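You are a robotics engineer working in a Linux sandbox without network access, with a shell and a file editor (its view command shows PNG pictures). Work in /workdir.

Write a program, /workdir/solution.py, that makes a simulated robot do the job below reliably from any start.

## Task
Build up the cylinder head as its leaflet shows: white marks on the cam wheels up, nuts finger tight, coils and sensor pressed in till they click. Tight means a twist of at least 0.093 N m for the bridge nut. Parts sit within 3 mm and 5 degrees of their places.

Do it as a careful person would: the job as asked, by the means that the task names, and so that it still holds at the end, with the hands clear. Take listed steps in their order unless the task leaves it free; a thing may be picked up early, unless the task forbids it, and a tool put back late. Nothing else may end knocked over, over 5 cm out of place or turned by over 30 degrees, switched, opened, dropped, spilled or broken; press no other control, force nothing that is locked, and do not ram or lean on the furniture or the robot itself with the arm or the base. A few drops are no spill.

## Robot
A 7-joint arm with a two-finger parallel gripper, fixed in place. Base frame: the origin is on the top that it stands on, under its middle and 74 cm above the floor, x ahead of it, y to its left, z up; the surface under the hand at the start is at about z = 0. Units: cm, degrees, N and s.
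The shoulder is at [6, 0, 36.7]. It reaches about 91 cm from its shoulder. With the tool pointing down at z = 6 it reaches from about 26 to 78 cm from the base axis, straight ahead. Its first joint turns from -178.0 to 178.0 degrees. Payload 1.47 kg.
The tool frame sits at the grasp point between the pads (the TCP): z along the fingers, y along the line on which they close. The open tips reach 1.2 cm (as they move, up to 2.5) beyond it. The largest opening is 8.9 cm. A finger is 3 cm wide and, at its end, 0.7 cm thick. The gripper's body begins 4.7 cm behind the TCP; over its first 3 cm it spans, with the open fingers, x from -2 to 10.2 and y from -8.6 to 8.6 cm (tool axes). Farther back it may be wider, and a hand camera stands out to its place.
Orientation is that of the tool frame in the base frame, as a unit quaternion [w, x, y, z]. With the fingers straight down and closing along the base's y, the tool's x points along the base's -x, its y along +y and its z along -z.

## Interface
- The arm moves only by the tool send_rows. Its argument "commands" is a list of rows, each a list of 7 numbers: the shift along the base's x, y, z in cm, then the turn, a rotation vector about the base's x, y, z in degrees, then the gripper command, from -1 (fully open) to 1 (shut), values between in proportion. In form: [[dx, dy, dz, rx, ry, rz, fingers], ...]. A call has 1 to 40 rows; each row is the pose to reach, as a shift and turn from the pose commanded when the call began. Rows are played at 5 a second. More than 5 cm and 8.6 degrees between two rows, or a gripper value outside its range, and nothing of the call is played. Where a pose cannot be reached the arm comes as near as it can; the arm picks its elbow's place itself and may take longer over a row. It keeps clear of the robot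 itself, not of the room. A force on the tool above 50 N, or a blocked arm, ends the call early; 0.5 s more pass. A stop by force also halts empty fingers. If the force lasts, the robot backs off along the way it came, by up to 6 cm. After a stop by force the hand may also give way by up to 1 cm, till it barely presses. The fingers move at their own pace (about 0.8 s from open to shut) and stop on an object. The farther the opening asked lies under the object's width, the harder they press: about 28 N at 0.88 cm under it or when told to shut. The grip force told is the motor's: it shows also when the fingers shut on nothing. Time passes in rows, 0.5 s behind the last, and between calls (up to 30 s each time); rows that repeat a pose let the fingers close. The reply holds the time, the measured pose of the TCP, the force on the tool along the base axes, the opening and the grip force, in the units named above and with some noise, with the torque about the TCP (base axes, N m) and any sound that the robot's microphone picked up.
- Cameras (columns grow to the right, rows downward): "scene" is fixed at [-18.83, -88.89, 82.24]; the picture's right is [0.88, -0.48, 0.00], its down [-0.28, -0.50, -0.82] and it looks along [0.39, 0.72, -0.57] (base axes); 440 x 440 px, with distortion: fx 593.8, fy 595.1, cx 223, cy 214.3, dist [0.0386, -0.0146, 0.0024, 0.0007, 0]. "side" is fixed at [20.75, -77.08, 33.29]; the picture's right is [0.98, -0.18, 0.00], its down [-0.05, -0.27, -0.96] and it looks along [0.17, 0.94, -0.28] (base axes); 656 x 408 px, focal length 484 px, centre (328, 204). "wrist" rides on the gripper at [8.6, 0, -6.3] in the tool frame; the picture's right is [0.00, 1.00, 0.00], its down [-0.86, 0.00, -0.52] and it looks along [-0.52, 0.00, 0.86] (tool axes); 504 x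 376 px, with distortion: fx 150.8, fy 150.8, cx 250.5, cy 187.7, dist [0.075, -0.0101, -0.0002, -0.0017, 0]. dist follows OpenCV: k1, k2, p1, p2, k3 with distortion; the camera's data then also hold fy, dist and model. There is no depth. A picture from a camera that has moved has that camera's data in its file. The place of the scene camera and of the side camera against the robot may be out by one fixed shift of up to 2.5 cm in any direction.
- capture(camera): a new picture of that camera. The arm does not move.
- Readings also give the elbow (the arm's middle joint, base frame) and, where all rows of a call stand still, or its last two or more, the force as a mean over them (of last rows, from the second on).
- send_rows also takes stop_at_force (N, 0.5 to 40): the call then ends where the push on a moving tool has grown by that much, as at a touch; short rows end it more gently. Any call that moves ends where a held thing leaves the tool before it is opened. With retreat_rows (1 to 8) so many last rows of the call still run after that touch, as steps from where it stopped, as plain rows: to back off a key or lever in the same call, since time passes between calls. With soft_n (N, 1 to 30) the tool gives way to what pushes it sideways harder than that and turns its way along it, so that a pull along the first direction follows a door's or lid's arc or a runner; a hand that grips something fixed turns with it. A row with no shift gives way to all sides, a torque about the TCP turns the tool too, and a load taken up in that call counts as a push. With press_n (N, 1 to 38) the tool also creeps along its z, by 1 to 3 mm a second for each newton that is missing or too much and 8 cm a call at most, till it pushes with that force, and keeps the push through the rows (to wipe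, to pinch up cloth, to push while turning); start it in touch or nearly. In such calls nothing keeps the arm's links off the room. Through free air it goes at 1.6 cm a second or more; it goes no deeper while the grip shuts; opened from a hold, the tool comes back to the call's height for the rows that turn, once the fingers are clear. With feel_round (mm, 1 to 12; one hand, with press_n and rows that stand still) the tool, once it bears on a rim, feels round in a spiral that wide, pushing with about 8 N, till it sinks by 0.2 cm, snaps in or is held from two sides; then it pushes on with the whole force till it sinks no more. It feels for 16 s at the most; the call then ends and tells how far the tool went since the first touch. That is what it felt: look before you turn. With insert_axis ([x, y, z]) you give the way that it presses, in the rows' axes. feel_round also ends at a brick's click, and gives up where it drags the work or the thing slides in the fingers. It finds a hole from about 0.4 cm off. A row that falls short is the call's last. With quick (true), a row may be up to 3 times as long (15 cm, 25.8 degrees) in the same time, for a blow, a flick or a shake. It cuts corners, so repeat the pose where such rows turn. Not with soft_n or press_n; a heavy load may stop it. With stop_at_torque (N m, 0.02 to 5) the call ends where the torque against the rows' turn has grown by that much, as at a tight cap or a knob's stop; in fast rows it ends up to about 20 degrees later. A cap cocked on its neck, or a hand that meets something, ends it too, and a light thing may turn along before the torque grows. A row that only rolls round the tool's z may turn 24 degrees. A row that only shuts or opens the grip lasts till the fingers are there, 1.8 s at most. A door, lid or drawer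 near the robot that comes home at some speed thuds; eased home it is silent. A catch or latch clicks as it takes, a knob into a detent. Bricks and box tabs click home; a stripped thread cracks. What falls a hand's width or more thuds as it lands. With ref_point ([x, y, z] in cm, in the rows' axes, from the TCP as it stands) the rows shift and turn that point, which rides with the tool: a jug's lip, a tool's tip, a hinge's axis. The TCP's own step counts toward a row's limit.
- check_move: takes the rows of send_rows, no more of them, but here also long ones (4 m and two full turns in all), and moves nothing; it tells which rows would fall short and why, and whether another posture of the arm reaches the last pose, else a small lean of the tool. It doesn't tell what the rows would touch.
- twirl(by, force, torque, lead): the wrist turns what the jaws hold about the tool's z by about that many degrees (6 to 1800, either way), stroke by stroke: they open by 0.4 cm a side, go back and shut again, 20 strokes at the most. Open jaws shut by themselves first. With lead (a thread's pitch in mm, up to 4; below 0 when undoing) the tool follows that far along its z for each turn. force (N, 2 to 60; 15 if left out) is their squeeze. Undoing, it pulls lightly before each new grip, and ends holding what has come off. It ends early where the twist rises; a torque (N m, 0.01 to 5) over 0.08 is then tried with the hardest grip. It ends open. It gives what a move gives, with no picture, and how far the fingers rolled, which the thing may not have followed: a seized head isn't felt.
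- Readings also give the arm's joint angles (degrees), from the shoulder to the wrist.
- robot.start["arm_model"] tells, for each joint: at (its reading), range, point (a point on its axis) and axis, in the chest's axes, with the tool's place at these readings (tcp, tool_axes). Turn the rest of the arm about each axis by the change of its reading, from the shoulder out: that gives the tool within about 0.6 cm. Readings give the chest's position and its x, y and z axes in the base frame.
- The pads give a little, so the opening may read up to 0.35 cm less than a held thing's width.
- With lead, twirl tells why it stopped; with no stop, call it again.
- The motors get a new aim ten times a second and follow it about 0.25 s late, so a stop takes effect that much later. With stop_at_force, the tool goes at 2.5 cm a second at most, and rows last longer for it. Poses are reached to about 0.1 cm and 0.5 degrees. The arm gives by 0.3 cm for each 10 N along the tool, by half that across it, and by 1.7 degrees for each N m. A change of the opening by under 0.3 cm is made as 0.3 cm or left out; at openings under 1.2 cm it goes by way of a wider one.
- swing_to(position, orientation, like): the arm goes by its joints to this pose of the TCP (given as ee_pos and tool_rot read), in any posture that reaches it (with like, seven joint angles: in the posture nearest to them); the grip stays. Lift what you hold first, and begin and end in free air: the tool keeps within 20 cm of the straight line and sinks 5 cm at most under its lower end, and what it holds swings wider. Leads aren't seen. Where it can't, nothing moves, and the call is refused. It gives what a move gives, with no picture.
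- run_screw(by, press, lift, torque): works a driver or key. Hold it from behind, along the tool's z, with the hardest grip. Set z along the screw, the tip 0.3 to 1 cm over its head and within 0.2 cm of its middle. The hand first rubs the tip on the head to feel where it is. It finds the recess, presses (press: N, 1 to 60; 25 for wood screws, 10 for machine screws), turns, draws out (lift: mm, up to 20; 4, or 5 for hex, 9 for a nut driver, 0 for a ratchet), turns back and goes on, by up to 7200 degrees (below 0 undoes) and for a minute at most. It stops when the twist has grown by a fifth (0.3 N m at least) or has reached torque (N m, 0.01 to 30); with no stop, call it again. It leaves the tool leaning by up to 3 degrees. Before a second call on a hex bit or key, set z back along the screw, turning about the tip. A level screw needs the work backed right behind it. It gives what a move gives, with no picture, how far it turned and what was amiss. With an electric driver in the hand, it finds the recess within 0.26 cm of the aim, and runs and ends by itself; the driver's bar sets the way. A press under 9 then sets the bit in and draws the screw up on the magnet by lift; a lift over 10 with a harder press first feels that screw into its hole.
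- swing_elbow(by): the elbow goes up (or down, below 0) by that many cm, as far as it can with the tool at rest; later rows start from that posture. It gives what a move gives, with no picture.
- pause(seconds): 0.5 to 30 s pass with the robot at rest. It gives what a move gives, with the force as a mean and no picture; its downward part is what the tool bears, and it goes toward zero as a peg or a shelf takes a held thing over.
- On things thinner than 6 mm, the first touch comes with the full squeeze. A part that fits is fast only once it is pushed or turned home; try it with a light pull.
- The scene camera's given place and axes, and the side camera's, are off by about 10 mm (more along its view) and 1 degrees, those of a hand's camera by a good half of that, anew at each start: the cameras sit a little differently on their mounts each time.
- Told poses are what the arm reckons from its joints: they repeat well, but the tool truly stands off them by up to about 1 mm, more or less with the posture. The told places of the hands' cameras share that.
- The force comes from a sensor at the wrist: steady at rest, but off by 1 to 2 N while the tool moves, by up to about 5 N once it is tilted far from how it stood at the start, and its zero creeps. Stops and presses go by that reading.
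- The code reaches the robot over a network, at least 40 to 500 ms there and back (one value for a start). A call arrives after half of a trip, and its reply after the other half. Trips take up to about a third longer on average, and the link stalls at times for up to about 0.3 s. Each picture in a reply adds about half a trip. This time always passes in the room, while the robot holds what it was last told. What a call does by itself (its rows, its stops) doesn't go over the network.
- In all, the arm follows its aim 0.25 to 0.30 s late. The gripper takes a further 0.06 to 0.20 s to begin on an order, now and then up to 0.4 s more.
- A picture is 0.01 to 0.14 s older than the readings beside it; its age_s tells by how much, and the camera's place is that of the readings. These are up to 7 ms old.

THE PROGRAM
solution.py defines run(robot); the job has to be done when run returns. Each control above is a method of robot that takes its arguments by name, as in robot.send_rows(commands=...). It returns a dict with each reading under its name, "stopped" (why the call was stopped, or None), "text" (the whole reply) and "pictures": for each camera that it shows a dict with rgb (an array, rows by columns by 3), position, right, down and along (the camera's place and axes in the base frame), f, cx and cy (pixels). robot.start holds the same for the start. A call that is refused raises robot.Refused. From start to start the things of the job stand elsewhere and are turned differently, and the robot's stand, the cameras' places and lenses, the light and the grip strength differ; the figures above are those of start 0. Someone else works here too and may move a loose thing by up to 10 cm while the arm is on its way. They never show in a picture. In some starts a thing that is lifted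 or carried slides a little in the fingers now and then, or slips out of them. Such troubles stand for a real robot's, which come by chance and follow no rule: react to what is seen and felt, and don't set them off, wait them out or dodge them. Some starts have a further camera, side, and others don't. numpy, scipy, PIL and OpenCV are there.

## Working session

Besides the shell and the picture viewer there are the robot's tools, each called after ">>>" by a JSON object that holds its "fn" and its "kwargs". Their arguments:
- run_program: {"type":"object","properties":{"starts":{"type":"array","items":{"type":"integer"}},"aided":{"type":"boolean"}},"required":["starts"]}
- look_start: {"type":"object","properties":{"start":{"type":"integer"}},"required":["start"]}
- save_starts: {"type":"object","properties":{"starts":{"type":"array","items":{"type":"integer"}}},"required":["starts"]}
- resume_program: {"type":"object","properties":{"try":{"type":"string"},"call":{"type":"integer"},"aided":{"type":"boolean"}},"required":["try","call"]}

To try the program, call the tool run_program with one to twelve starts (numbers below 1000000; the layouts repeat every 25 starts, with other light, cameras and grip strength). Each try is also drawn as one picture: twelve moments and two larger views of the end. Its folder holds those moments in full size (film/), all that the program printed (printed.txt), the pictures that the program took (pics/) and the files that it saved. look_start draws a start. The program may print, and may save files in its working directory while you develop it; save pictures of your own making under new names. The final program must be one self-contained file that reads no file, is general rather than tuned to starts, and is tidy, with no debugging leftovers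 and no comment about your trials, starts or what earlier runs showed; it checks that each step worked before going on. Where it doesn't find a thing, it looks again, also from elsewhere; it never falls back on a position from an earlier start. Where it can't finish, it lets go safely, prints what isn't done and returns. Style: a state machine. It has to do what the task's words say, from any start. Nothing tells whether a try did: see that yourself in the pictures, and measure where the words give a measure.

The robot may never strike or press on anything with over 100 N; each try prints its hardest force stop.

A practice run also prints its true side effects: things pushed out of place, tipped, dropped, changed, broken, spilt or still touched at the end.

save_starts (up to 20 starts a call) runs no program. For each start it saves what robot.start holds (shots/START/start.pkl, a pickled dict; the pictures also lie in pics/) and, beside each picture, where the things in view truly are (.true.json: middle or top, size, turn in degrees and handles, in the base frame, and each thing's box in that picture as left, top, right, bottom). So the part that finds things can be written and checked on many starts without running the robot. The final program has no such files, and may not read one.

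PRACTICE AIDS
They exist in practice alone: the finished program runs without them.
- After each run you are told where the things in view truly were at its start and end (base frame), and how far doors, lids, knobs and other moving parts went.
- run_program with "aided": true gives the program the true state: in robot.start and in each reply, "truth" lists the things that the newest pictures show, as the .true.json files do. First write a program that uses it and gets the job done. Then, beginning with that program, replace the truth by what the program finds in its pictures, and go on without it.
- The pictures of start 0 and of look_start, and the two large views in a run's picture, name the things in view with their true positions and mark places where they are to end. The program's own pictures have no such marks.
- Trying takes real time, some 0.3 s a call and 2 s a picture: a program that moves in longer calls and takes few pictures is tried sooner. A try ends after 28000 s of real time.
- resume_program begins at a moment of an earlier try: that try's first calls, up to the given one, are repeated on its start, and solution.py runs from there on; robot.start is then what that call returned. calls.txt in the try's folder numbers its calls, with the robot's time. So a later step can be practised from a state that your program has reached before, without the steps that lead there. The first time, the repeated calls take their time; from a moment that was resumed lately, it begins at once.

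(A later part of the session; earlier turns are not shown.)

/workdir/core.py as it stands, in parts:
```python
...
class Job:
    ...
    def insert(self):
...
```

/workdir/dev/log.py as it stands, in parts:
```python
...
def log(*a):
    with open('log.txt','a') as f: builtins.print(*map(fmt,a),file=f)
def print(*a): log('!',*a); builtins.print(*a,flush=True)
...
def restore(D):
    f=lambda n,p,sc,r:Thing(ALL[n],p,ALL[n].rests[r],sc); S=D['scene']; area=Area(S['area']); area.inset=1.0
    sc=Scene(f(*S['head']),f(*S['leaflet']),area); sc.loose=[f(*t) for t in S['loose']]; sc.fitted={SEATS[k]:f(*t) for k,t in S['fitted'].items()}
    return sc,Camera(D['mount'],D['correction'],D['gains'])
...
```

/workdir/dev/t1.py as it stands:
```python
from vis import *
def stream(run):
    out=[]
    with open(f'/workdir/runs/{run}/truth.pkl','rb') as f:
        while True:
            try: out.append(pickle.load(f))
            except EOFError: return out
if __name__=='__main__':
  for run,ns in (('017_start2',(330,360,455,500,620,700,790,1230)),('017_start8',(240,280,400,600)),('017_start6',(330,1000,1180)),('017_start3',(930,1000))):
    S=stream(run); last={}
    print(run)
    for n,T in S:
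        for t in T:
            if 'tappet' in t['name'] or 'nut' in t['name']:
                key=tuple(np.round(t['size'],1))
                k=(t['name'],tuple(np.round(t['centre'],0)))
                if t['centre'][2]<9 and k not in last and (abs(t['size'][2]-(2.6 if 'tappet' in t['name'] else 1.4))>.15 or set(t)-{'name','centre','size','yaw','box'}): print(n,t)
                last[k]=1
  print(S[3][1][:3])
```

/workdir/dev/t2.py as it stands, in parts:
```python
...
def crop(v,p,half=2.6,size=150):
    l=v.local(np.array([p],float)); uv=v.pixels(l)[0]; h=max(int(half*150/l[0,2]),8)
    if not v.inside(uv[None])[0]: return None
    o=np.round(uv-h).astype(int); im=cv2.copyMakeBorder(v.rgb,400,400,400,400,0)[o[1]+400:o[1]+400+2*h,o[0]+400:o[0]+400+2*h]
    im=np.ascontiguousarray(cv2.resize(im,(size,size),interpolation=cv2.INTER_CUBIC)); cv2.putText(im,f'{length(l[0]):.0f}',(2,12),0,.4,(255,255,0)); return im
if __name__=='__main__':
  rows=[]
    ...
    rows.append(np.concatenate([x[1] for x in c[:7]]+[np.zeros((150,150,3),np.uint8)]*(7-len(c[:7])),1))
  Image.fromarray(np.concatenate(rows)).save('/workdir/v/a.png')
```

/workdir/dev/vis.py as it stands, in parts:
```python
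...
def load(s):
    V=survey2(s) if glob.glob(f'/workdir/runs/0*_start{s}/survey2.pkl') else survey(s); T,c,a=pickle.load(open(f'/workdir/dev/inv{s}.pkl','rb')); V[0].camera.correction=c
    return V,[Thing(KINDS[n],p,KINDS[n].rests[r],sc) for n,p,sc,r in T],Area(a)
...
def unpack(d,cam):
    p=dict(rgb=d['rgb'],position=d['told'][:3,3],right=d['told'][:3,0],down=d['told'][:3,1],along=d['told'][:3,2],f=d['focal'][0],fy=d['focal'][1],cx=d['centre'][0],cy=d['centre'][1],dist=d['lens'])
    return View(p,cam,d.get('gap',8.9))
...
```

>>> {"fn": "run_program", "kwargs": {"starts": [40,41,42,43,44,45,46,47,48,49], "aided": true}}

```text
start 40: the program ran to its end; ended at 1216 s after 708 calls; force stops 0; side effects: none; picture: runs/019_start40/film.png
truly, at the start (base frame, cm): cylinder head middle [26.2, 11.9, 6.3], turned -81.0 degrees; bucket tappet middle [33.9, -17.4, 1.3], turned 20.0 degrees; bucket tappet middle [29.9, -40.1, 1.3], turned 161.0 degrees; bucket tappet middle [11.8, -27.6, 1.3], turned 46.0 degrees; bucket tappet middle [33.7, -29.4, 1.3], turned 117.0 degrees; bucket tappet middle [33.2, -23.9, 1.3], turned -53.0 degrees; bucket tappet middle [42.0, -1.2, 1.3], turned -46.0 degrees; bucket tappet middle [35.9, -44.9, 1.3], turned 120.0 degrees; bucket tappet middle [26.3, -32.5, 2.3], turned 89.0 degrees; inlet camshaft middle [36.4, 46.5, 4.0], turned -94.0 degrees; exhaust camshaft middle [45.5, 45.9, 4.0], turned -94.0 degrees; bearing bridge middle [11.7, 38.8, 1.1], turned -169.0 degrees; bearing bridge middle [26.8, 40.1, 1.1], turned 2.0 degrees; bridge nut middle [41.3, 16.6, 0.7], turned 38.0 degrees; bridge nut middle [50.9, -37.9, 0.7], turned 104.0 degrees; bridge nut middle [50.9, -17.0, 0.7], turned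 -139.0 degrees
truly, at the end (base frame, cm):

start 41: the program ran to its end; ended at 1308 s after 712 calls; force stops 0; side effects: head tappet on the floor; picture: runs/019_start41/film.png
truly, at the start (base frame, cm): cylinder head middle [29.2, 17.5, 6.3], turned 176.0 degrees; bucket tappet middle [32.8, -30.1, 1.3], turned -157.0 degrees; bucket tappet middle [40.7, 3.6, 1.3], turned -51.0 degrees; bucket tappet middle [7.2, -24.2, 1.3], turned -31.0 degrees; bucket tappet middle [15.5, -30.9, 2.3], turned 95.0 degrees; bucket tappet middle [31.5, -23.6, 1.3], turned 57.0 degrees; bucket tappet middle [26.2, 0.7, 1.3], turned -150.0 degrees; bucket tappet middle [33.7, 0.2, 1.3], turned -58.0 degrees; bucket tappet middle [37.3, -43.9, 1.3], turned 113.0 degrees; inlet camshaft middle [31.1, 51.9, 2.2], turned -85.0 degrees; exhaust camshaft middle [47.0, 42.5, 2.4], turned 2.0 degrees; bearing bridge middle [21.9, 40.0, 1.1], turned 8.0 degrees; bearing bridge middle [2.7, 32.0, 1.1], turned -137.0 degrees; bridge nut middle [24.8, -39.5, 0.7], turned 151.0 degrees; bridge nut middle [30.6, -13.5, 0.7], turned -67.0 degrees; bridge nut middle [26.0, -4.5, 0.7], turned -156.0 degrees
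truly, at the end (base frame, cm): cylinder head middle [29.2, 17.5, 6.3], turned 176.0 degrees; bucket tappet middle [-243.5, 110.2, -72.7], turned -147.0 degrees; bucket tappet middle [20.0, 39.3, 1.4], turned 55.0 degrees; bucket tappet middle [7.2, -24.2, 1.3], turned -31.0 degrees; bucket tappet middle [15.5, -30.9, 2.3], turned 95.0 degrees; bucket tappet middle [37.9, -24.8, 1.3], turned -135.0 degrees; bucket tappet middle [26.2, 0.7, 1.3], turned -150.0 degrees; bucket tappet middle [33.7, 0.2, 1.3], turned -58.0 degrees; bucket tappet middle [37.3, -43.9, 1.3], turned 113.0 degrees; inlet camshaft middle [31.1, 51.9, 2.2], turned -85.0 degrees; exhaust camshaft middle [5.1, 54.5, 2.3], turned 87.0 degrees; bearing bridge middle [17.6, 43.3, 1.1], turned 144.0 degrees; bearing bridge middle [3.9, 32.3, 1.0], turned -12.0 degrees; bridge nut middle [-0.6, -40.8, 0.7], turned -151.0 degrees; bridge nut middle [29.5, -39.5, 0.7], turned -154.0 degrees; bridge nut middle [26.0, -4.5, 0.7], turned -156.0 degrees

start 42: the program ran to its end; ended at 744 s after 478 calls; force stops 0; side effects: head nut on the floor; picture: runs/019_start42/film.png
truly, at the start (base frame, cm): cylinder head middle [28.0, 8.3, 6.3], turned -90.0 degrees; bucket tappet middle [42.3, -0.5, 1.3], turned 143.0 degrees; bucket tappet middle [34.5, -32.0, 1.3], turned 1.0 degrees; bucket tappet middle [36.9, -37.9, 1.3], turned 23.0 degrees; bucket tappet middle [46.8, -40.6, 1.3], turned 110.0 degrees; bucket tappet middle [43.9, -8.5, 1.3], turned -166.0 degrees; bucket tappet middle [34.6, -15.1, 1.3], turned -129.0 degrees; bucket tappet middle [34.6, -23.9, 1.3], turned 158.0 degrees; bucket tappet middle [20.5, -42.5, 1.3], turned 1.0 degrees; inlet camshaft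 middle [32.3, 47.1, 4.0], turned -85.0 degrees; exhaust camshaft middle [41.5, 47.9, 4.0], turned -85.0 degrees; bearing bridge middle [8.9, 38.9, 1.1], turned -93.0 degrees; bearing bridge middle [15.7, 25.2, 1.1], turned -94.0 degrees; bridge nut middle [40.2, 13.1, 0.7], turned 8.0 degrees; bridge nut middle [43.6, 18.7, 0.7], turned -86.0 degrees; bridge nut middle [52.4, -30.0, 0.7], turned 9.0 degrees
truly, at the end (base frame, cm):

start 43: the program ran to its end; ended at 1087 s after 665 calls; force stops 0; side effects: none; picture: runs/019_start43/film.png
truly, at the start (base frame, cm): cylinder head middle [29.8, 9.5, 6.3], turned -88.0 degrees; bucket tappet middle [22.8, -9.5, 1.3], turned -84.0 degrees; bucket tappet middle [31.5, -30.7, 1.3], turned 31.0 degrees; bucket tappet middle [27.7, -19.7, 1.3], turned -160.0 degrees; bucket tappet middle [28.6, -43.5, 1.3], turned -123.0 degrees; bucket tappet middle [29.5, -10.7, 1.3], turned -136.0 degrees; bucket tappet middle [50.8, -41.0, 1.3], turned -70.0 degrees; bucket tappet middle [12.4, -38.4, 1.3], turned 106.0 degrees; bucket tappet middle [51.4, -17.2, 1.3], turned 54.0 degrees; inlet camshaft middle [33.4, 40.5, 4.0], turned -90.0 degrees; exhaust camshaft middle [56.3, 47.1, 2.3], turned 95.0 degrees; bearing bridge middle [4.8, 23.0, 1.1], turned -95.0 degrees; bearing bridge middle [16.1, 43.8, 1.1], turned -155.0 degrees; bridge nut middle [25.7, -31.8, 0.7], turned 116.0 degrees; bridge nut middle [27.4, -37.9, 0.7], turned -102.0 degrees; bridge nut middle [23.5, -38.8, 0.7], turned 19.0 degrees
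truly, at the end (base frame, cm): cylinder head middle [29.8, 9.5, 6.3], turned -88.0 degrees; bucket tappet middle [22.8, -9.5, 1.3], turned -84.0 degrees; bucket tappet middle [14.3, 41.7, 1.3], turned 105.0 degrees; bucket tappet middle [27.7, -19.7, 1.3], turned -160.0 degrees; bucket tappet middle [28.6, -43.5, 1.3], turned -123.0 degrees; bucket tappet middle [29.5, -10.7, 1.3], turned -136.0 degrees; bucket tappet middle [50.8, -41.0, 1.3], turned -70.0 degrees; bucket tappet middle [1.5, -40.9, 1.3], turned 9.0 degrees; bucket tappet middle [-9.7, 38.0, 1.3], turned -69.0 degrees; inlet camshaft middle [33.4, 40.5, 4.0], turned -90.0 degrees; exhaust camshaft middle [56.3, 47.1, 2.3], turned 95.0 degrees; bearing bridge middle [4.8, 23.0, 1.1], turned -95.0 degrees; bearing bridge middle [3.9, 55.5, 1.0], turned 89.0 degrees; bridge nut middle [34.0, -28.8, 0.8], turned -140.0 degrees; bridge nut middle [33.4, -35.9, 0.8], turned 165.0 degrees; bridge nut middle [11.6, -45.3, 0.8], turned 118.0 degrees

start 44: the program ran to its end; ended at 1111 s after 668 calls; force stops 0; side effects: none; picture: runs/019_start44/film.png
truly, at the start (base frame, cm): cylinder head middle [27.2, 28.5, 6.3], turned -90.0 degrees; bucket tappet middle [35.0, 4.0, 1.3], turned 133.0 degrees; bucket tappet middle [42.5, -21.0, 1.3], turned 72.0 degrees; bucket tappet middle [7.1, -17.6, 1.3], turned 101.0 degrees; bucket tappet middle [42.0, 20.0, 1.3], turned -110.0 degrees; bucket tappet middle [35.2, -1.5, 1.3], turned -36.0 degrees; bucket tappet middle [22.9, -17.3, 1.3], turned -44.0 degrees; bucket tappet middle [54.3, 3.9, 1.3], turned -28.0 degrees; bucket tappet middle [30.0, -18.9, 1.3], turned 21.0 degrees; inlet camshaft middle [13.1, 71.2,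 2.3], turned 11.0 degrees; exhaust camshaft middle [46.1, 66.3, 4.0], turned -100.0 degrees; bearing bridge middle [12.7, 48.2, 1.1], turned -87.0 degrees; bearing bridge middle [15.2, 57.2, 1.1], turned 59.0 degrees; bridge nut middle [43.3, 13.4, 0.7], turned 115.0 degrees; bridge nut middle [48.5, -3.0, 0.7], turned -81.0 degrees; bridge nut middle [34.6, -12.4, 0.7], turned -142.0 degrees
truly, at the end (base frame, cm):

start 45: the program ran to its end; ended at 1284 s after 648 calls; force stops 0; side effects: none; picture: runs/019_start45/film.png
truly, at the start (base frame, cm): cylinder head middle [28.0, 18.3, 6.3], turned -90.0 degrees; bucket tappet middle [15.8, -29.9, 1.3], turned -35.0 degrees; bucket tappet middle [43.2, 16.1, 1.3], turned 62.0 degrees; bucket tappet middle [35.2, -13.5, 1.3], turned 8.0 degrees; bucket tappet middle [56.9, -6.1, 1.3], turned 50.0 degrees; bucket tappet middle [42.7, 2.6, 1.3], turned -174.0 degrees; bucket tappet middle [34.0, -5.4, 1.3], turned -158.0 degrees; bucket tappet middle [34.3, 1.8, 1.3], turned 173.0 degrees; bucket tappet middle [12.4, -23.7, 1.3], turned 79.0 degrees; inlet camshaft middle [30.8, 58.6, 4.0], turned -102.0 degrees; exhaust camshaft middle [53.7, 57.1, 2.3], turned 72.0 degrees; bearing bridge middle [30.5, 36.6, 1.1], turned -106.0 degrees; bearing bridge middle [4.7, 52.5, 1.1], turned -18.0 degrees; bridge nut middle [52.9, -20.8, 0.7], turned 132.0 degrees; bridge nut middle [27.0, -30.5, 0.7], turned 114.0 degrees; bridge nut middle [43.6, -31.2, 0.7], turned 156.0 degrees
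truly, at the end (base frame, cm): cylinder head middle [28.0, 18.3, 6.3], turned -90.0 degrees; bucket tappet middle [15.8, -29.9, 1.3], turned -35.0 degrees; bucket tappet middle [12.9, 42.4, 1.4], turned -92.0 degrees; bucket tappet middle [35.2, -13.5, 1.3], turned 8.0 degrees; bucket tappet middle [15.6, 44.3, 1.3], turned 175.0 degrees; bucket tappet middle [44.4, 2.1, 1.3], turned -11.0 degrees; bucket tappet middle [34.0, -5.4, 1.3], turned -158.0 degrees; bucket tappet middle [34.3, 1.8, 1.3], turned 173.0 degrees; bucket tappet middle [12.4, -23.7, 1.3], turned 79.0 degrees; inlet camshaft middle [30.8, 58.6, 4.0], turned -102.0 degrees; exhaust camshaft middle [53.7, 57.1, 2.3], turned 72.0 degrees; bearing bridge middle [8.6, 38.7, 1.1], turned 18.0 degrees; bearing bridge middle [12.1, 60.2, 1.0], turned 165.0 degrees; bridge nut middle [52.9, -20.8, 0.7], turned 132.0 degrees; bridge nut middle [31.1, -26.8, 0.7], turned -10.0 degrees; bridge nut middle [16.5, -36.4, 0.8], turned 3.0 degrees

start 46: the program ran to its end; ended at 1144 s after 624 calls; force stops 0; side effects: none; picture: runs/019_start46/film.png
truly, at the start (base frame, cm): cylinder head middle [26.2, 19.8, 6.3], turned -91.0 degrees; bucket tappet middle [29.5, 2.8, 1.3], turned -92.0 degrees; bucket tappet middle [35.5, -0.6, 1.3], turned -142.0 degrees; bucket tappet middle [21.5, -16.0, 2.3], turned 90.0 degrees; bucket tappet middle [34.6, -20.5, 1.3], turned -134.0 degrees; bucket tappet middle [33.8, -10.2, 1.3], turned 148.0 degrees; bucket tappet middle [23.6, -35.8, 1.3], turned 49.0 degrees; bucket tappet middle [51.8, -5.1, 1.3], turned -86.0 degrees; bucket tappet middle [50.5, -27.7, 1.3], turned 162.0 degrees; inlet camshaft middle [31.8, 54.1, 4.0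], turned -103.0 degrees; exhaust camshaft middle [53.7, 58.5, 2.3], turned -73.0 degrees; bearing bridge middle [7.6, 35.3, 1.1], turned -137.0 degrees; bearing bridge middle [15.3, 59.4, 1.1], turned 26.0 degrees; bridge nut middle [41.0, 22.5, 0.7], turned 62.0 degrees; bridge nut middle [14.9, 2.6, 0.7], turned -166.0 degrees; bridge nut middle [33.5, -15.1, 0.7], turned 107.0 degrees
truly, at the end (base frame, cm): cylinder head middle [26.2, 19.8, 6.3], turned -91.0 degrees; bucket tappet middle [29.5, 2.8, 1.3], turned -92.0 degrees; bucket tappet middle [35.5, -0.6, 1.3], turned -142.0 degrees; bucket tappet middle [21.5, -16.0, 2.3], turned 90.0 degrees; bucket tappet middle [31.9, -39.2, 1.3], turned -132.0 degrees; bucket tappet middle [33.8, -10.2, 1.3], turned 148.0 degrees; bucket tappet middle [28.0, -32.3, 1.4], turned 118.0 degrees; bucket tappet middle [51.8, -5.1, 1.3], turned -86.0 degrees; bucket tappet middle [50.5, -27.7, 1.3], turned 162.0 degrees; inlet camshaft middle [31.8, 54.1, 4.0], turned -103.0 degrees; exhaust camshaft middle [53.7, 58.5, 2.3], turned -73.0 degrees; bearing bridge middle [16.7, 42.6, 1.1], turned 166.0 degrees; bearing bridge middle [4.0, 58.8, 1.0], turned 168.0 degrees; bridge nut middle [5.7, 43.1, 0.8], turned 76.0 degrees; bridge nut middle [14.9, 2.6, 0.7], turned -166.0 degrees; bridge nut middle [29.6, -35.9, 0.8], turned -28.0 degrees

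start 47: the program ran to its end; ended at 1078 s after 625 calls; force stops 0; side effects: none; picture: runs/019_start47/film.png
truly, at the start (base frame, cm): cylinder head middle [33.0, 1.2, 6.3], turned -140.0 degrees; bucket tappet middle [-8.3, -25.5, 1.3], turned 175.0 degrees; bucket tappet middle [27.8, -22.7, 1.3], turned -111.0 degrees; bucket tappet middle [8.5, -18.5, 2.3], turned 39.0 degrees; bucket tappet middle [14.6, -35.3, 1.3], turned -13.0 degrees; bucket tappet middle [2.4, -32.9, 1.3], turned 91.0 degrees; bucket tappet middle [22.5, -24.7, 1.3], turned 136.0 degrees; bucket tappet middle [35.9, -46.2, 1.3], turned -88.0 degrees; bucket tappet middle [19.1, -31.3, 1.3], turned 148.0 degrees; inlet camshaft middle [67.8, 19.3, 4.0], turned -119.0 degrees; exhaust camshaft middle [75.9, 14.9, 4.0], turned -119.0 degrees; bearing bridge middle [55.8, 26.9, 1.1], turned -51.0 degrees; bearing bridge middle [44.2, 20.3, 1.1], turned 33.0 degrees; bridge nut middle [35.9, -22.4, 0.7], turned -152.0 degrees; bridge nut middle [33.8, -17.8, 0.7], turned -21.0 degrees; bridge nut middle [40.5, -19.7, 0.7], turned 126.0 degrees
truly, at the end (base frame, cm): cylinder head middle [33.0, 1.2, 6.3], turned -140.0 degrees; bucket tappet middle [-8.3, -25.5, 1.3], turned 175.0 degrees; bucket tappet middle [27.8, -22.7, 1.3], turned -111.0 degrees; bucket tappet middle [8.5, -18.5, 2.3], turned 39.0 degrees; bucket tappet middle [22.2, 29.5, 1.4], turned -94.0 degrees; bucket tappet middle [-0.4, -34.7, 1.3], turned -83.0 degrees; bucket tappet middle [22.5, -24.7, 1.3], turned 136.0 degrees; bucket tappet middle [35.9, -46.2, 1.3], turned -88.0 degrees; bucket tappet middle [57.6, -6.0, 1.3], turned -12.0 degrees; inlet camshaft middle [67.8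, 19.3, 4.0], turned -119.0 degrees; exhaust camshaft middle [75.9, 14.9, 4.0], turned -119.0 degrees; bearing bridge middle [53.8, 11.6, 1.1], turned -63.0 degrees; bearing bridge middle [37.3, 29.5, 1.0], turned -73.0 degrees; bridge nut middle [46.2, 24.7, 0.7], turned -108.0 degrees; bridge nut middle [33.8, -17.8, 0.7], turned -21.0 degrees; bridge nut middle [36.6, 23.1, 0.8], turned 7.0 degrees

start 48: the program ran to its end; ended at 1153 s after 690 calls; force stops 0; side effects: head tappet on the floor; picture: runs/019_start48/film.png
truly, at the start (base frame, cm): cylinder head middle [34.4, 14.1, 6.3], turned 92.0 degrees; bucket tappet middle [18.9, 9.4, 1.3], turned -10.0 degrees; bucket tappet middle [27.5, -2.4, 1.3], turned 29.0 degrees; bucket tappet middle [5.8, -32.7, 1.3], turned -33.0 degrees; bucket tappet middle [33.1, -30.3, 1.3], turned -56.0 degrees; bucket tappet middle [37.0, -8.6, 1.3], turned 169.0 degrees; bucket tappet middle [33.6, -38.1, 1.3], turned -177.0 degrees; bucket tappet middle [46.5, -43.7, 1.3], turned 48.0 degrees; bucket tappet middle [28.5, -36.8, 1.3], turned -1.0 degrees; inlet camshaft middle [31.7, 42.9, 4.0], turned -99.0 degrees; exhaust camshaft middle [52.0, 48.4, 2.3], turned 71.0 degrees; bearing bridge middle [22.1, 40.5, 1.1], turned 0.0 degrees; bearing bridge middle [11.9, 34.3, 1.1], turned 144.0 degrees; bridge nut middle [38.6, -1.8, 0.7], turned -130.0 degrees; bridge nut middle [13.6, -41.7, 0.7], turned 101.0 degrees; bridge nut middle [22.8, -6.9, 0.7], turned 4.0 degrees
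truly, at the end (base frame, cm): cylinder head middle [34.4, 14.1, 6.3], turned 92.0 degrees; bucket tappet middle [18.9, 9.4, 1.3], turned -10.0 degrees; bucket tappet middle [27.5, -2.4, 1.3], turned 29.0 degrees; bucket tappet middle [5.8, -32.7, 1.3], turned -33.0 degrees; bucket tappet middle [12.3, -51.0, 1.4], turned 66.0 degrees; bucket tappet middle [37.0, -8.6, 1.3], turned 169.0 degrees; bucket tappet middle [28.3, -40.5, 1.3], turned 109.0 degrees; bucket tappet middle [46.5, -43.7, 1.3], turned 48.0 degrees; bucket tappet middle [44.9, 101.2, -72.6], turned -135.0 degrees; inlet camshaft middle [31.7, 42.9, 4.0], turned -99.0 degrees; exhaust camshaft middle [52.0, 48.4, 2.3], turned 71.0 degrees; bearing bridge middle [1.4, 54.7, 1.0], turned 167.0 degrees; bearing bridge middle [13.5, 42.7, 1.1], turned 152.0 degrees; bridge nut middle [-1.2, 44.4, 0.7], turned 173.0 degrees; bridge nut middle [22.2, -37.9, 0.7], turned -112.0 degrees; bridge nut middle [15.5, 40.4, 0.7], turned 2.0 degrees

start 49: the program ran to its end; ended at 986 s after 597 calls; force stops 0; side effects: none; picture: runs/019_start49/film.png
truly, at the start (base frame, cm): cylinder head middle [27.5, 23.8, 6.3], turned -78.0 degrees; bucket tappet middle [37.7, 4.7, 1.3], turned 107.0 degrees; bucket tappet middle [35.0, -22.1, 1.3], turned 119.0 degrees; bucket tappet middle [26.5, -30.5, 1.3], turned 166.0 degrees; bucket tappet middle [9.7, -28.2, 1.3], turned -71.0 degrees; bucket tappet middle [36.0, -30.3, 1.3], turned -109.0 degrees; bucket tappet middle [35.1, -13.1, 1.3], turned 67.0 degrees; bucket tappet middle [44.3, 10.2, 1.3], turned -91.0 degrees; bucket tappet middle [21.3, 3.1, 1.3], turned 169.0 degrees; inlet camshaft middle [20.5, 58.1, 2.3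], turned 0.0 degrees; exhaust camshaft middle [51.1, 63.1, 2.2], turned 140.0 degrees; bearing bridge middle [12.8, 50.2, 1.1], turned -74.0 degrees; bearing bridge middle [3.9, 27.4, 1.1], turned 166.0 degrees; bridge nut middle [46.5, -32.7, 0.7], turned -25.0 degrees; bridge nut middle [29.2, 6.7, 0.7], turned 44.0 degrees; bridge nut middle [49.8, -19.0, 0.7], turned -11.0 degrees
truly, at the end (base frame, cm): cylinder head middle [27.5, 23.8, 6.3], turned -78.0 degrees; bucket tappet middle [37.7, 4.7, 1.3], turned 107.0 degrees; bucket tappet middle [35.0, -22.1, 1.3], turned 119.0 degrees; bucket tappet middle [46.0, -28.6, 1.4], turned -52.0 degrees; bucket tappet middle [9.7, -28.2, 1.3], turned -71.0 degrees; bucket tappet middle [48.2, -24.2, 1.4], turned 123.0 degrees; bucket tappet middle [35.1, -13.1, 1.3], turned 67.0 degrees; bucket tappet middle [2.0, 47.1, 1.4], turned -135.0 degrees; bucket tappet middle [21.3, 3.1, 1.3], turned 169.0 degrees; inlet camshaft middle [20.5, 58.1, 2.3], turned 0.0 degrees; exhaust camshaft middle [51.1, 63.1, 2.2], turned 140.0 degrees; bearing bridge middle [13.5, 45.7, 1.0], turned 0.0 degrees; bearing bridge middle [4.0, 33.8, 1.1], turned -142.0 degrees; bridge nut middle [46.5, -32.7, 0.7], turned -25.0 degrees; bridge nut middle [29.2, 6.7, 0.7], turned 44.0 degrees; bridge nut middle [42.5, -24.5, 0.7], turned -111.0 degrees
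```

```bash
cd /workdir; for s in 40 41 42 43 44 45 46 47 48 49; do echo "== $s"; grep -E "^drop|^setback|refused|stopped|noarrive|^head|scene" runs/019_start$s/log.txt | sed -e 's/ *$//' | cut -c1-125 | sed 's/scene.*(-/scene ...(-/' | grep -v "scene.*nut:[01]\.[0-9][0-9]$"; done
```

```text
== 40
head 0.72 [25.9 13.57] -80.54 [0.12 0.00 0.34] [0.37 -0.28 -0.31]
drop tappet [-1.52 -40.2 15.35] 53.66 -> [16.4, -45.7, 1.3] 180 121.00 18.75
drop nut [41.7 24.1 12.53] 4.30 -> [41.3, 16.6, 0.7] 0 39.00 7.52
    stopped swing_to 279 the held thing left the tool; the commanded pose is now the measured one [7.87 43.1 20.5] 0.00
setback the arm was stopped: the held thing left the tool; the commanded pose is now the measured one
drop tappet [8.00 42.9 15.21] 47.09 -> [26.3, -32.5, 2.3] 0 89.00 77.60
drop nut [8.07 42.6 18.78] 54.52 -> [50.9, -17.0, 0.7] 0 -139.00 73.35
drop exhaust camshaft [9.72 44.4 17.18] 13.73 -> [45.5, 45.9, 4.0] 1 -94.00 35.82
drop bridge [14.27 44.0 18.21] 4.05 -> [11.7, 38.8, 1.1] 0 -169.00 5.79
setback the hand was stopped on its way down: stopped in row 14: the force on the tool changed by as much as was asked; the c
drop tappet [-0.13 -40.6 15.70] 14.25 -> [29.9, -40.1, 1.3] 0 161.00 30.03
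drop nut [0.02 -41.1 16.57] not seen
== 41
head 0.75 [30.9 17.43] 176.39 [0.13 0.56 0.26] [0.11 -0.14 0.05]
drop tappet [0.48 -40.9 14.82] 45.39 -> [-243.5, 110.2, -72.7] 0 -147.00 286.98
drop nut [-0.45 -40.8 16.03] 2.52 -> [-0.6, -40.8, 0.7] 0 -151.00 0.15
drop bridge [13.95 44.3 16.26] 16.17 -> [17.9, 43.1, 1.1] 180 146.00 4.13
drop tappet [23.9 36.7 16.94] 8.52 -> [20.0, 39.3, 1.4] 90 55.00 4.64
drop nut [30.1 -36.7 13.38] 53.18 -> [29.5, -39.5, 0.7] 98 -154.00 2.85
drop exhaust camshaft [6.73 54.2 18.65] 11.08 -> [5.1, 54.5, 2.3] 70 87.00 1.66
drop bridge [4.56 32.0 18.09] 14.40 -> [3.9, 32.3, 1.0] 90 -12.00 0.72
drop tappet [30.8 -31.2 14.20] 47.88 -> [37.9, -24.8, 1.3] 0 -135.00 9.58
drop nut [41.7 0.76 13.42] not seen
== 42
head 0.73 [28.0 9.97] -90.04 [-0.76 0.04 -0.54] [-0.23 0.04 0.02]
drop tappet [-1.51 -40.6 16.56] 43.44 -> [-3.8, -40.5, 1.3] 0 162.00 2.30
drop nut [40.5 27.6 12.56] 31.92 -> [34.4, 33.8, 0.8] 101 -59.00 8.74
drop bridge [11.29 44.1 17.10] 17.46 -> [6.0, 44.9, 1.1] 180 177.00 5.35
    stopped swing_to 335 the held thing left the tool; the commanded pose is now the measured one [44.8 -5.31 20.2] 0.00
setback the arm was stopped: the held thing left the tool; the commanded pose is now the measured one
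drop nut [10.12 -42.1 14.66] not seen
    stopped swing_to 403 the held thing left the tool; the commanded pose is now the measured one [11.83 -41.3 20.4] 0.00
setback the arm was stopped: the held thing left the tool; the commanded pose is now the measured one
drop nut [19.16 42.1 16.71] 10.94 -> [40.2, 13.1, 0.7] 0 8.00 35.82
== 43
head 0.65 [29.8 11.15] -87.71 [-0.22 -0.42 -1.22] [-0.50 0.06 0.54]
drop tappet [-1.62 41.6 19.20] 57.92 -> [14.3, 41.8, 1.3] 180 105.00 15.92
drop nut [0.78 -41.1 17.16] 30.45 -> [11.6, -45.3, 0.8] 95 118.00 11.61
drop bridge [5.93 53.3 16.31] 22.26 -> [3.9, 55.5, 1.0] 90 89.00 3.03
drop tappet [-0.01 -40.8 17.54] 26.72 -> [1.5, -40.9, 1.3] 0 9.00 1.51
drop nut [33.0 -34.4 17.27] 54.62 -> [33.4, -35.9, 0.8] 101 165.00 1.57
drop tappet [0.56 41.9 16.56] 53.53 -> [-9.7, 38.0, 1.3] 0 -69.00 10.97
drop nut [30.5 -29.7 13.05] 56.43 -> [34.0, -28.8, 0.8] 95 -140.00 3.64
== 44
head 0.72 [27.2 30.3] -89.67 [0.36 0.53 -1.32] [0.32 -0.02 0.27]
drop tappet [44.2 -21.3 17.54] 14.67 -> [44.2, -21.7, 1.4] 90 34.00 0.45
drop nut [0.95 38.4 13.53] 40.55 -> [2.4, 38.3, 0.7] 0 -17.00 1.45
drop bridge [9.44 48.3 16.29] 14.19 -> [9.4, 49.4, 1.1] 0 -157.00 1.12
drop tappet [0.52 45.7 13.83] 51.23 -> [-10.2, 44.6, 1.3] 0 -63.00 10.77
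drop nut [40.7 19.83 14.25] 48.23 -> [46.5, 31.3, 0.7] 98 148.00 12.86
drop bridge [22.3 53.1 18.12] 19.33 -> [15.2, 57.2, 1.1] 0 59.00 8.21
drop tappet [53.8 1.68 16.01] 35.83 -> [54.3, 3.9, 1.3] 0 -28.00 2.28
drop nut [54.0 -17.97 16.56] not seen
== 45
head 0.74 [27.9 20.00] -90.01 [0.14 0.03 0.03] [-0.10 -0.20 0.10]
drop tappet [14.48 42.4 15.91] 32.11 -> [13.0, 42.6, 1.4] 90 -93.00 1.50
drop nut [55.5 -13.05 13.99] not seen
drop bridge [3.92 35.1 17.16] 20.60 -> [3.8, 35.4, 1.1] 0 16.00 0.33
    stopped send_rows 316 stopped in row 7: the held thing left the tool; the commanded pose is now the measured one [42.5 2.
setback the arm was stopped: stopped in row 7: the held thing left the tool; the commanded pose is now the measured one
drop nut [26.9 -31.3 13.61] 27.13 -> [31.1, -26.8, 0.7] 0 -10.00 6.17
drop bridge [6.09 60.1 16.88] 17.17 -> [8.6, 38.7, 1.1] 0 18.00 21.57
drop tappet [24.2 39.7 16.13] 54.89 -> [15.6, 44.3, 1.3] 180 175.00 9.79
drop nut [24.3 -32.7 14.68] 54.74 -> [16.5, -36.4, 0.8] 101 3.00 8.60
== 46
head 0.75 [26.2 21.5] -91.02 [0.02 -0.35 0.81] [-0.05 -0.28 0.58]
drop tappet [29.7 -31.4 18.58] 27.39 -> [28.1, -32.4, 1.4] 90 120.00 1.90
drop nut [13.56 42.4 17.67] 16.42 -> [5.7, 43.1, 0.8] 93 76.00 7.89
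drop bridge [16.81 42.8 15.74] 11.25 -> [16.7, 42.6, 1.1] 0 166.00 0.27
setback the tappet has something in the fingers' way
drop nut [35.0 -33.1 14.21] not seen
drop bridge [7.33 59.4 15.64] 20.62 -> [4.0, 58.8, 1.0] 90 168.00 3.38
drop tappet [36.4 -32.1 16.58] 21.33 -> [32.0, -38.9, 1.3] 180 -131.00 8.05
drop nut [35.4 -32.9 18.49] 38.45 -> [29.6, -35.9, 0.8] 93 -28.00 6.52
== 47
head 0.72 [34.3 2.34] -140.46 [0.48 -0.47 -0.19] [0.08 -0.41 0.17]
drop tappet [32.1 32.2 14.47] 9.09 -> [22.2, 29.5, 1.4] 90 -94.00 10.21
drop nut [35.7 34.0 16.49] not seen
drop bridge [37.1 30.1 16.68] 14.03 -> [37.3, 29.5, 1.0] 90 -73.00 0.59
drop tappet [54.7 -2.49 14.19] 9.07 -> [57.6, -6.0, 1.3] 180 -12.00 4.55
drop nut [52.2 13.28 15.68] 23.12 -> [36.6, 23.1, 0.8] 99 7.00 18.43
drop bridge [50.2 19.56 18.08] 17.87 -> [53.8, 11.6, 1.1] 0 -63.00 8.75
    stopped send_rows 544 stopped in row 6: the held thing left the tool; the commanded pose is now the measured one [-2.42 -
setback the arm was stopped: stopped in row 6: the held thing left the tool; the commanded pose is now the measured one
drop nut [46.3 24.2 13.39] 53.42 -> [46.2, 24.7, 0.7] 0 -108.00 0.53
== 48
head 0.69 [34.5 12.40] 92.22 [-0.34 -0.17 -0.29] [-0.19 -0.06 0.40]
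drop tappet [-0.51 44.2 15.43] 4.15 -> [44.9, 101.2, -72.6] 90 -135.00 72.89
drop nut [14.78 -40.8 12.96] 10.80 -> [22.2, -37.9, 0.7] 0 -112.00 7.95
drop bridge [7.35 53.8 18.04] 20.18 -> [1.4, 54.7, 1.0] 90 167.00 6.02
drop tappet [14.62 -40.3 16.07] 15.84 -> [12.3, -51.0, 1.4] 90 66.00 10.91
drop nut [8.38 43.9 14.40] 25.66 -> [-1.2, 44.4, 0.7] 180 173.00 9.59
drop bridge [14.26 41.9 18.63] 9.79 -> [13.6, 42.6, 1.1] 0 152.00 0.94
drop tappet [14.55 -40.6 16.27] 14.93 -> [28.3, -40.5, 1.3] 0 109.00 13.75
drop nut [20.5 39.4 17.47] 30.03 -> [15.5, 40.4, 0.7] 0 2.00 5.14
== 49
head 0.78 [27.1 25.4] -78.36 [0.29 -0.37 -1.14] [0.43 0.21 0.23]
drop tappet [36.8 -31.4 15.43] 13.26 -> [48.2, -24.2, 1.4] 90 123.00 13.50
drop nut [37.2 -30.7 18.60] 34.47 -> [42.5, -25.0, 0.7] 98 -136.00 7.79
drop bridge [11.73 45.3 18.31] 13.10 -> [13.5, 45.7, 1.0] 90 0.00 1.82
drop tappet [2.45 45.0 16.95] 27.76 -> [2.0, 47.1, 1.4] 90 -135.00 2.17
drop bridge [1.68 34.7 19.05] 15.98 -> [4.0, 33.8, 1.1] 0 -142.00 2.50
drop tappet [35.8 -32.3 19.24] 42.50 -> [46.0, -28.6, 1.4] 90 -52.00 10.89
drop nut [37.8 -30.8 18.29] not seen
```

```bash
cd /workdir/dev; cat > e1.py <<'E'
from t2 import *
def drops(kind):
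    for f in sorted(glob.glob('/workdir/runs/0*_start*/drop*.pkl')):
        D=pickle.load(open(f,'rb'))
        if kind in D['kind'] and D['views'] and D['truth']['centre'][2]>0:
            sc,cam=restore(D); yield f.split('_start')[1][:-4].replace('/drop','.'),sc,[unpack(d,cam) for d in D['views']],[unpack(d,cam) for d in D['far']],D['truth']
def sheet2(kind,half,size,per,sel=lambda t:True):
    rows=[]
    for name,sc,V,F,t in sorted(drops(kind),key=lambda x:x[4]['tilt']):
        if not sel(t): continue
        ims=[crop(v,t['centre'],half,size) for v in V]; ims=[i for i in ims if i is not None]
        if not ims: continue
        r=np.ascontiguousarray(np.concatenate(ims+[np.zeros((size,size,3),np.uint8)]*(5-len(ims)),1)); cv2.putText(r,f"{name} t{t['tilt']}",(2,size-4),0,.4,(0,255,0)); rows.append(r)
    rows+=[rows[0]*0]*(-len(rows)%per)
    Image.fromarray(np.concatenate([np.concatenate(rows[i:i+per],1) for i in range(0,len(rows),per)])).save('/workdir/v/a.png')
if __name__=='__main__': sheet2('tappet',2.4,100,3)
E
python3 e1.py
```

```text
(no output)
```

View /workdir/v/a.png

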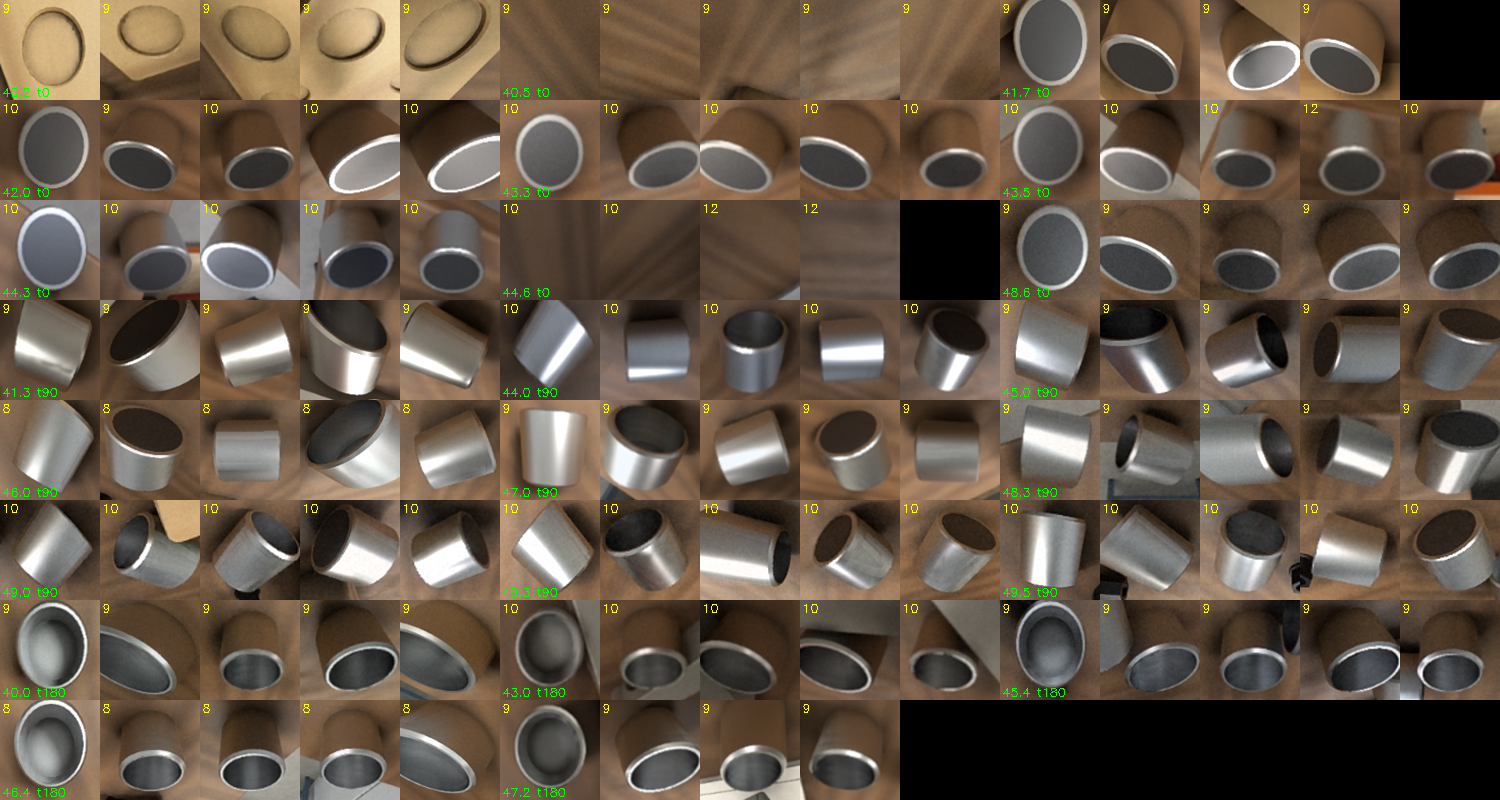

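```bash
cd /workdir/dev; python3 -c "
from e1 import *
sheet2('nut',1.4,100,3); Image.open('/workdir/v/a.png').point(lambda v:int(255*(v/255)**.6)).save('/workdir/v/b.png'); sheet2('bearing',9,150,2,lambda t:True) if 0 else sheet2('bridge',9,150,2)"
```

```text
(no output)
```

View /workdir/v/b.png

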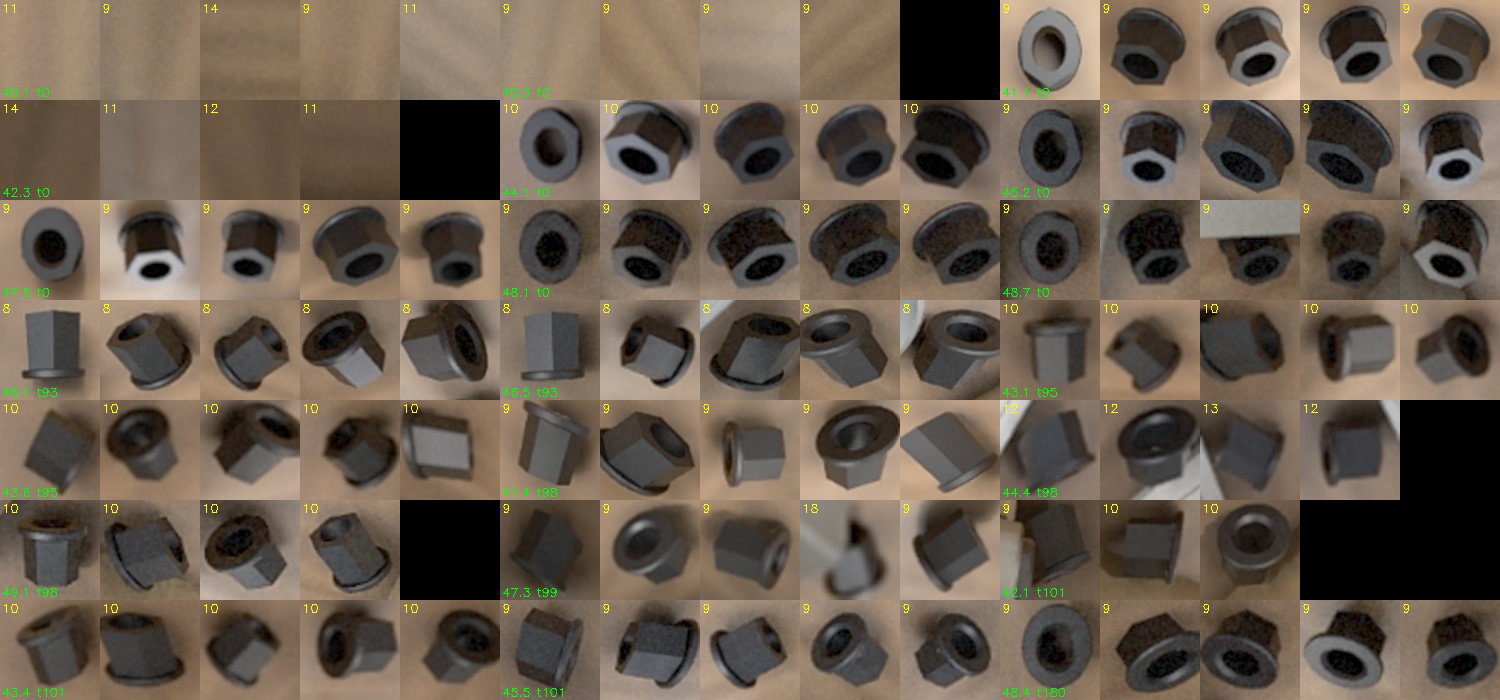

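View /workdir/v/a.png

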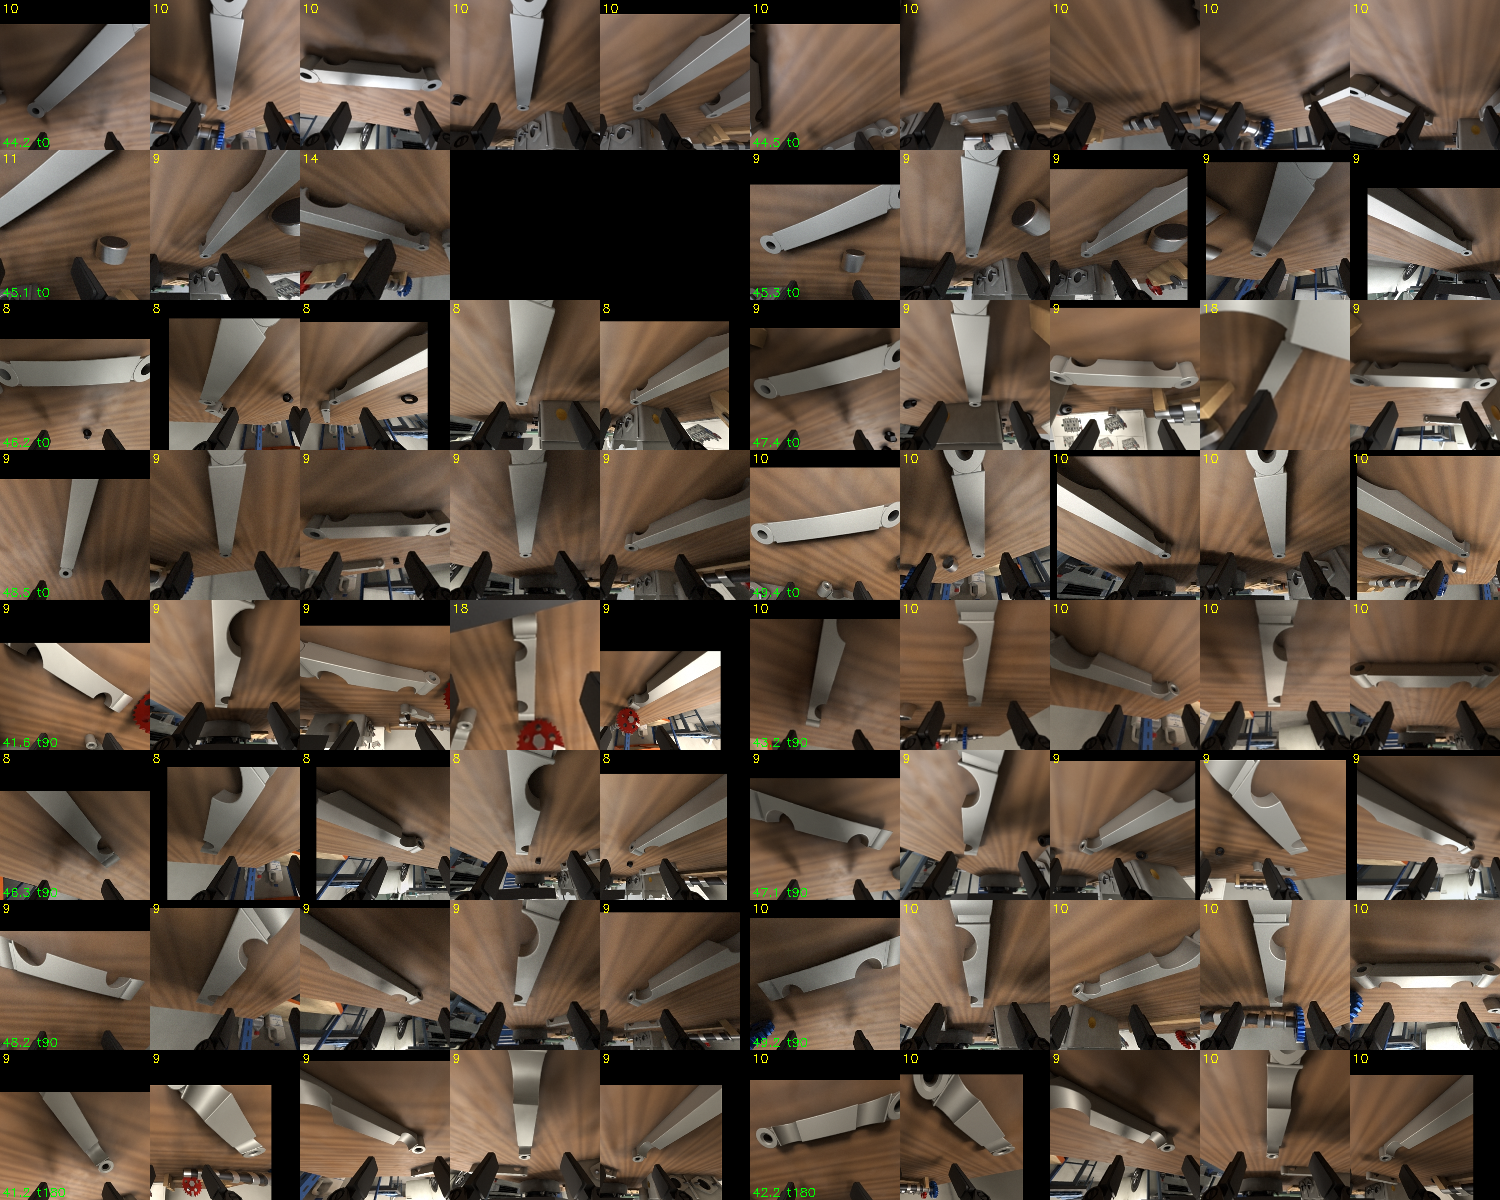

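```bash
cd /workdir/dev; cat > s1.py <<'E'
import re,glob,sys,collections,numpy as np
np.set_printoptions(precision=2,suppress=True,linewidth=200)
def nums(l): return [float(x) for x in re.findall(r'-?\d+\.?\d*',l)]
R=collections.defaultdict(list)
for f in sorted(glob.glob(f'/workdir/runs/{sys.argv[1]}_start*/log.txt')):
    kind=None; nconf=0
    for l in open(f):
        w=l.split()
        if not w: continue
        if w[0]=='plan': kind=w[2] if w[2] not in('inlet','exhaust') else 'cam'; nconf=0
        if w[0]=='check' and 'None' not in l: R['check '+kind].append(nums(l)[:7])
        if w[0]=='check' and 'None' in l: print(f,kind,l)
        if w[0]=='confirm': nconf+=1; R[f'confirm{min(nconf,2)} '+kind].append(nums(l)[:2])
        if w[0]=='lowered': R['lowered '+kind].append(nums(l)[:1])
        if w[0]=='head' and 'None' not in l and len(w)<10 and kind: R['head'].append(nums(l)[:4])
for k in sorted(R):
    a=np.array(R[k]); print(f'{k:18}',len(a),' | '.join(' '.join(f'{x:.2f}' for x in np.percentile(a[:,j],[0,10,50,90,100])) for j in range(a.shape[1]) if np.ptp(a[:,j])>0.12))
E
python3 s1.py 017; python3 - <<'E'
import sys; sys.path.insert(0,'/workdir/dev')
from t1 import *
for s in range(10):
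    last={}
    for n,T in stream(f'017_start{s}'):
        for t in T:
            if 'camshaft' in t['name'] and 'rack' not in t['name'] and abs(t['centre'][2]-9.6)<.3: last.setdefault(t['name'],[]).append(t['tilt'])
    print(s,{k[:3]:(v[2],v[-1]) for k,v in last.items() if len(v)>2})
E
```

```text
check bridge       14 0.59 0.72 0.81 0.86 0.89 | 0.07 0.09 0.14 0.20 0.43
check cam          16 0.56 0.59 0.68 0.72 0.74 | -0.10 -0.08 -0.03 0.07 0.10 | -0.02 -0.01 0.04 0.11 0.13 | -2.79 -0.96 1.15 3.31 10.00
check coil         4 0.62 0.64 0.71 0.79 0.81
check nut          23 0.46 0.50 0.62 0.74 0.77 | -0.07 -0.04 -0.01 0.03 0.06 | -0.64 -0.37 0.01 0.17 0.27
check tappet       78 0.39 0.79 0.92 0.97 0.99 | -0.04 -0.03 0.01 0.04 0.09 | -0.94 -0.15 -0.01 0.07 0.15
confirm1 bridge    19 0.69 0.80 0.85 0.91 0.92 | 0.83 0.93 0.98 0.98 0.98
confirm1 cam       22 0.53 0.57 0.65 0.71 0.76
confirm1 coil      6 0.58 0.58 0.66 0.74 0.75
confirm1 nut       34 0.57 0.62 0.74 0.78 0.82 | 0.78 0.94 0.98 0.98 0.98
confirm1 sensor    5 0.55 0.56 0.63 0.68 0.68
confirm1 tappet    94 0.36 0.81 0.94 0.97 0.99 | 0.59 0.95 0.98 0.98 0.98
confirm2 bridge    19 0.64 0.73 0.78 0.87 0.89 | 0.79 0.85 0.99 0.99 0.99
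confirm2 cam       22 0.44 0.54 0.60 0.66 0.70 | 0.76 0.79 0.84 0.88 0.90
confirm2 coil      6 
confirm2 nut       33 0.57 0.62 0.67 0.76 0.82 | 0.75 0.83 0.99 1.00 1.00
confirm2 sensor    5 0.56 0.57 0.64 0.69 0.69 | 0.50 0.64 0.96 0.98 0.99
confirm2 tappet    90 0.34 0.71 0.90 0.95 0.99 | 0.49 0.86 0.99 1.00 1.00
head               449 0.41 0.54 0.67 0.78 0.83 | -0.22 -0.06 0.00 0.04 0.16 | -0.23 -0.10 -0.02 0.08 0.25 | -0.27 -0.09 -0.02 0.05 0.13
lowered bridge     14 0.05 0.07 0.27 2.88 2.91
lowered cam        28 0.06 0.11 0.45 1.45 1.49
lowered coil       4 0.27 1.31 3.75 3.77 3.78
lowered nut        23 -0.01 0.10 0.19 0.39 0.45
lowered tappet     88 -0.07 -0.01 0.72 1.10 1.52
0 {'inl': (1, 6), 'exh': (2, 6)}
1 {'inl': (1, 4), 'exh': (1, 6)}
2 {'inl': (2, 3)}
3 {'inl': (2, 6), 'exh': (1, 5)}
4 {}
5 {'inl': (4, 6), 'exh': (2, 6)}
6 {'inl': (1, 6), 'exh': (10, 36)}
7 {'inl': (1, 4), 'exh': (1, 3)}
8 {'inl': (2, 2)}
9 {'inl': (2, 6), 'exh': (0, 6)}
```

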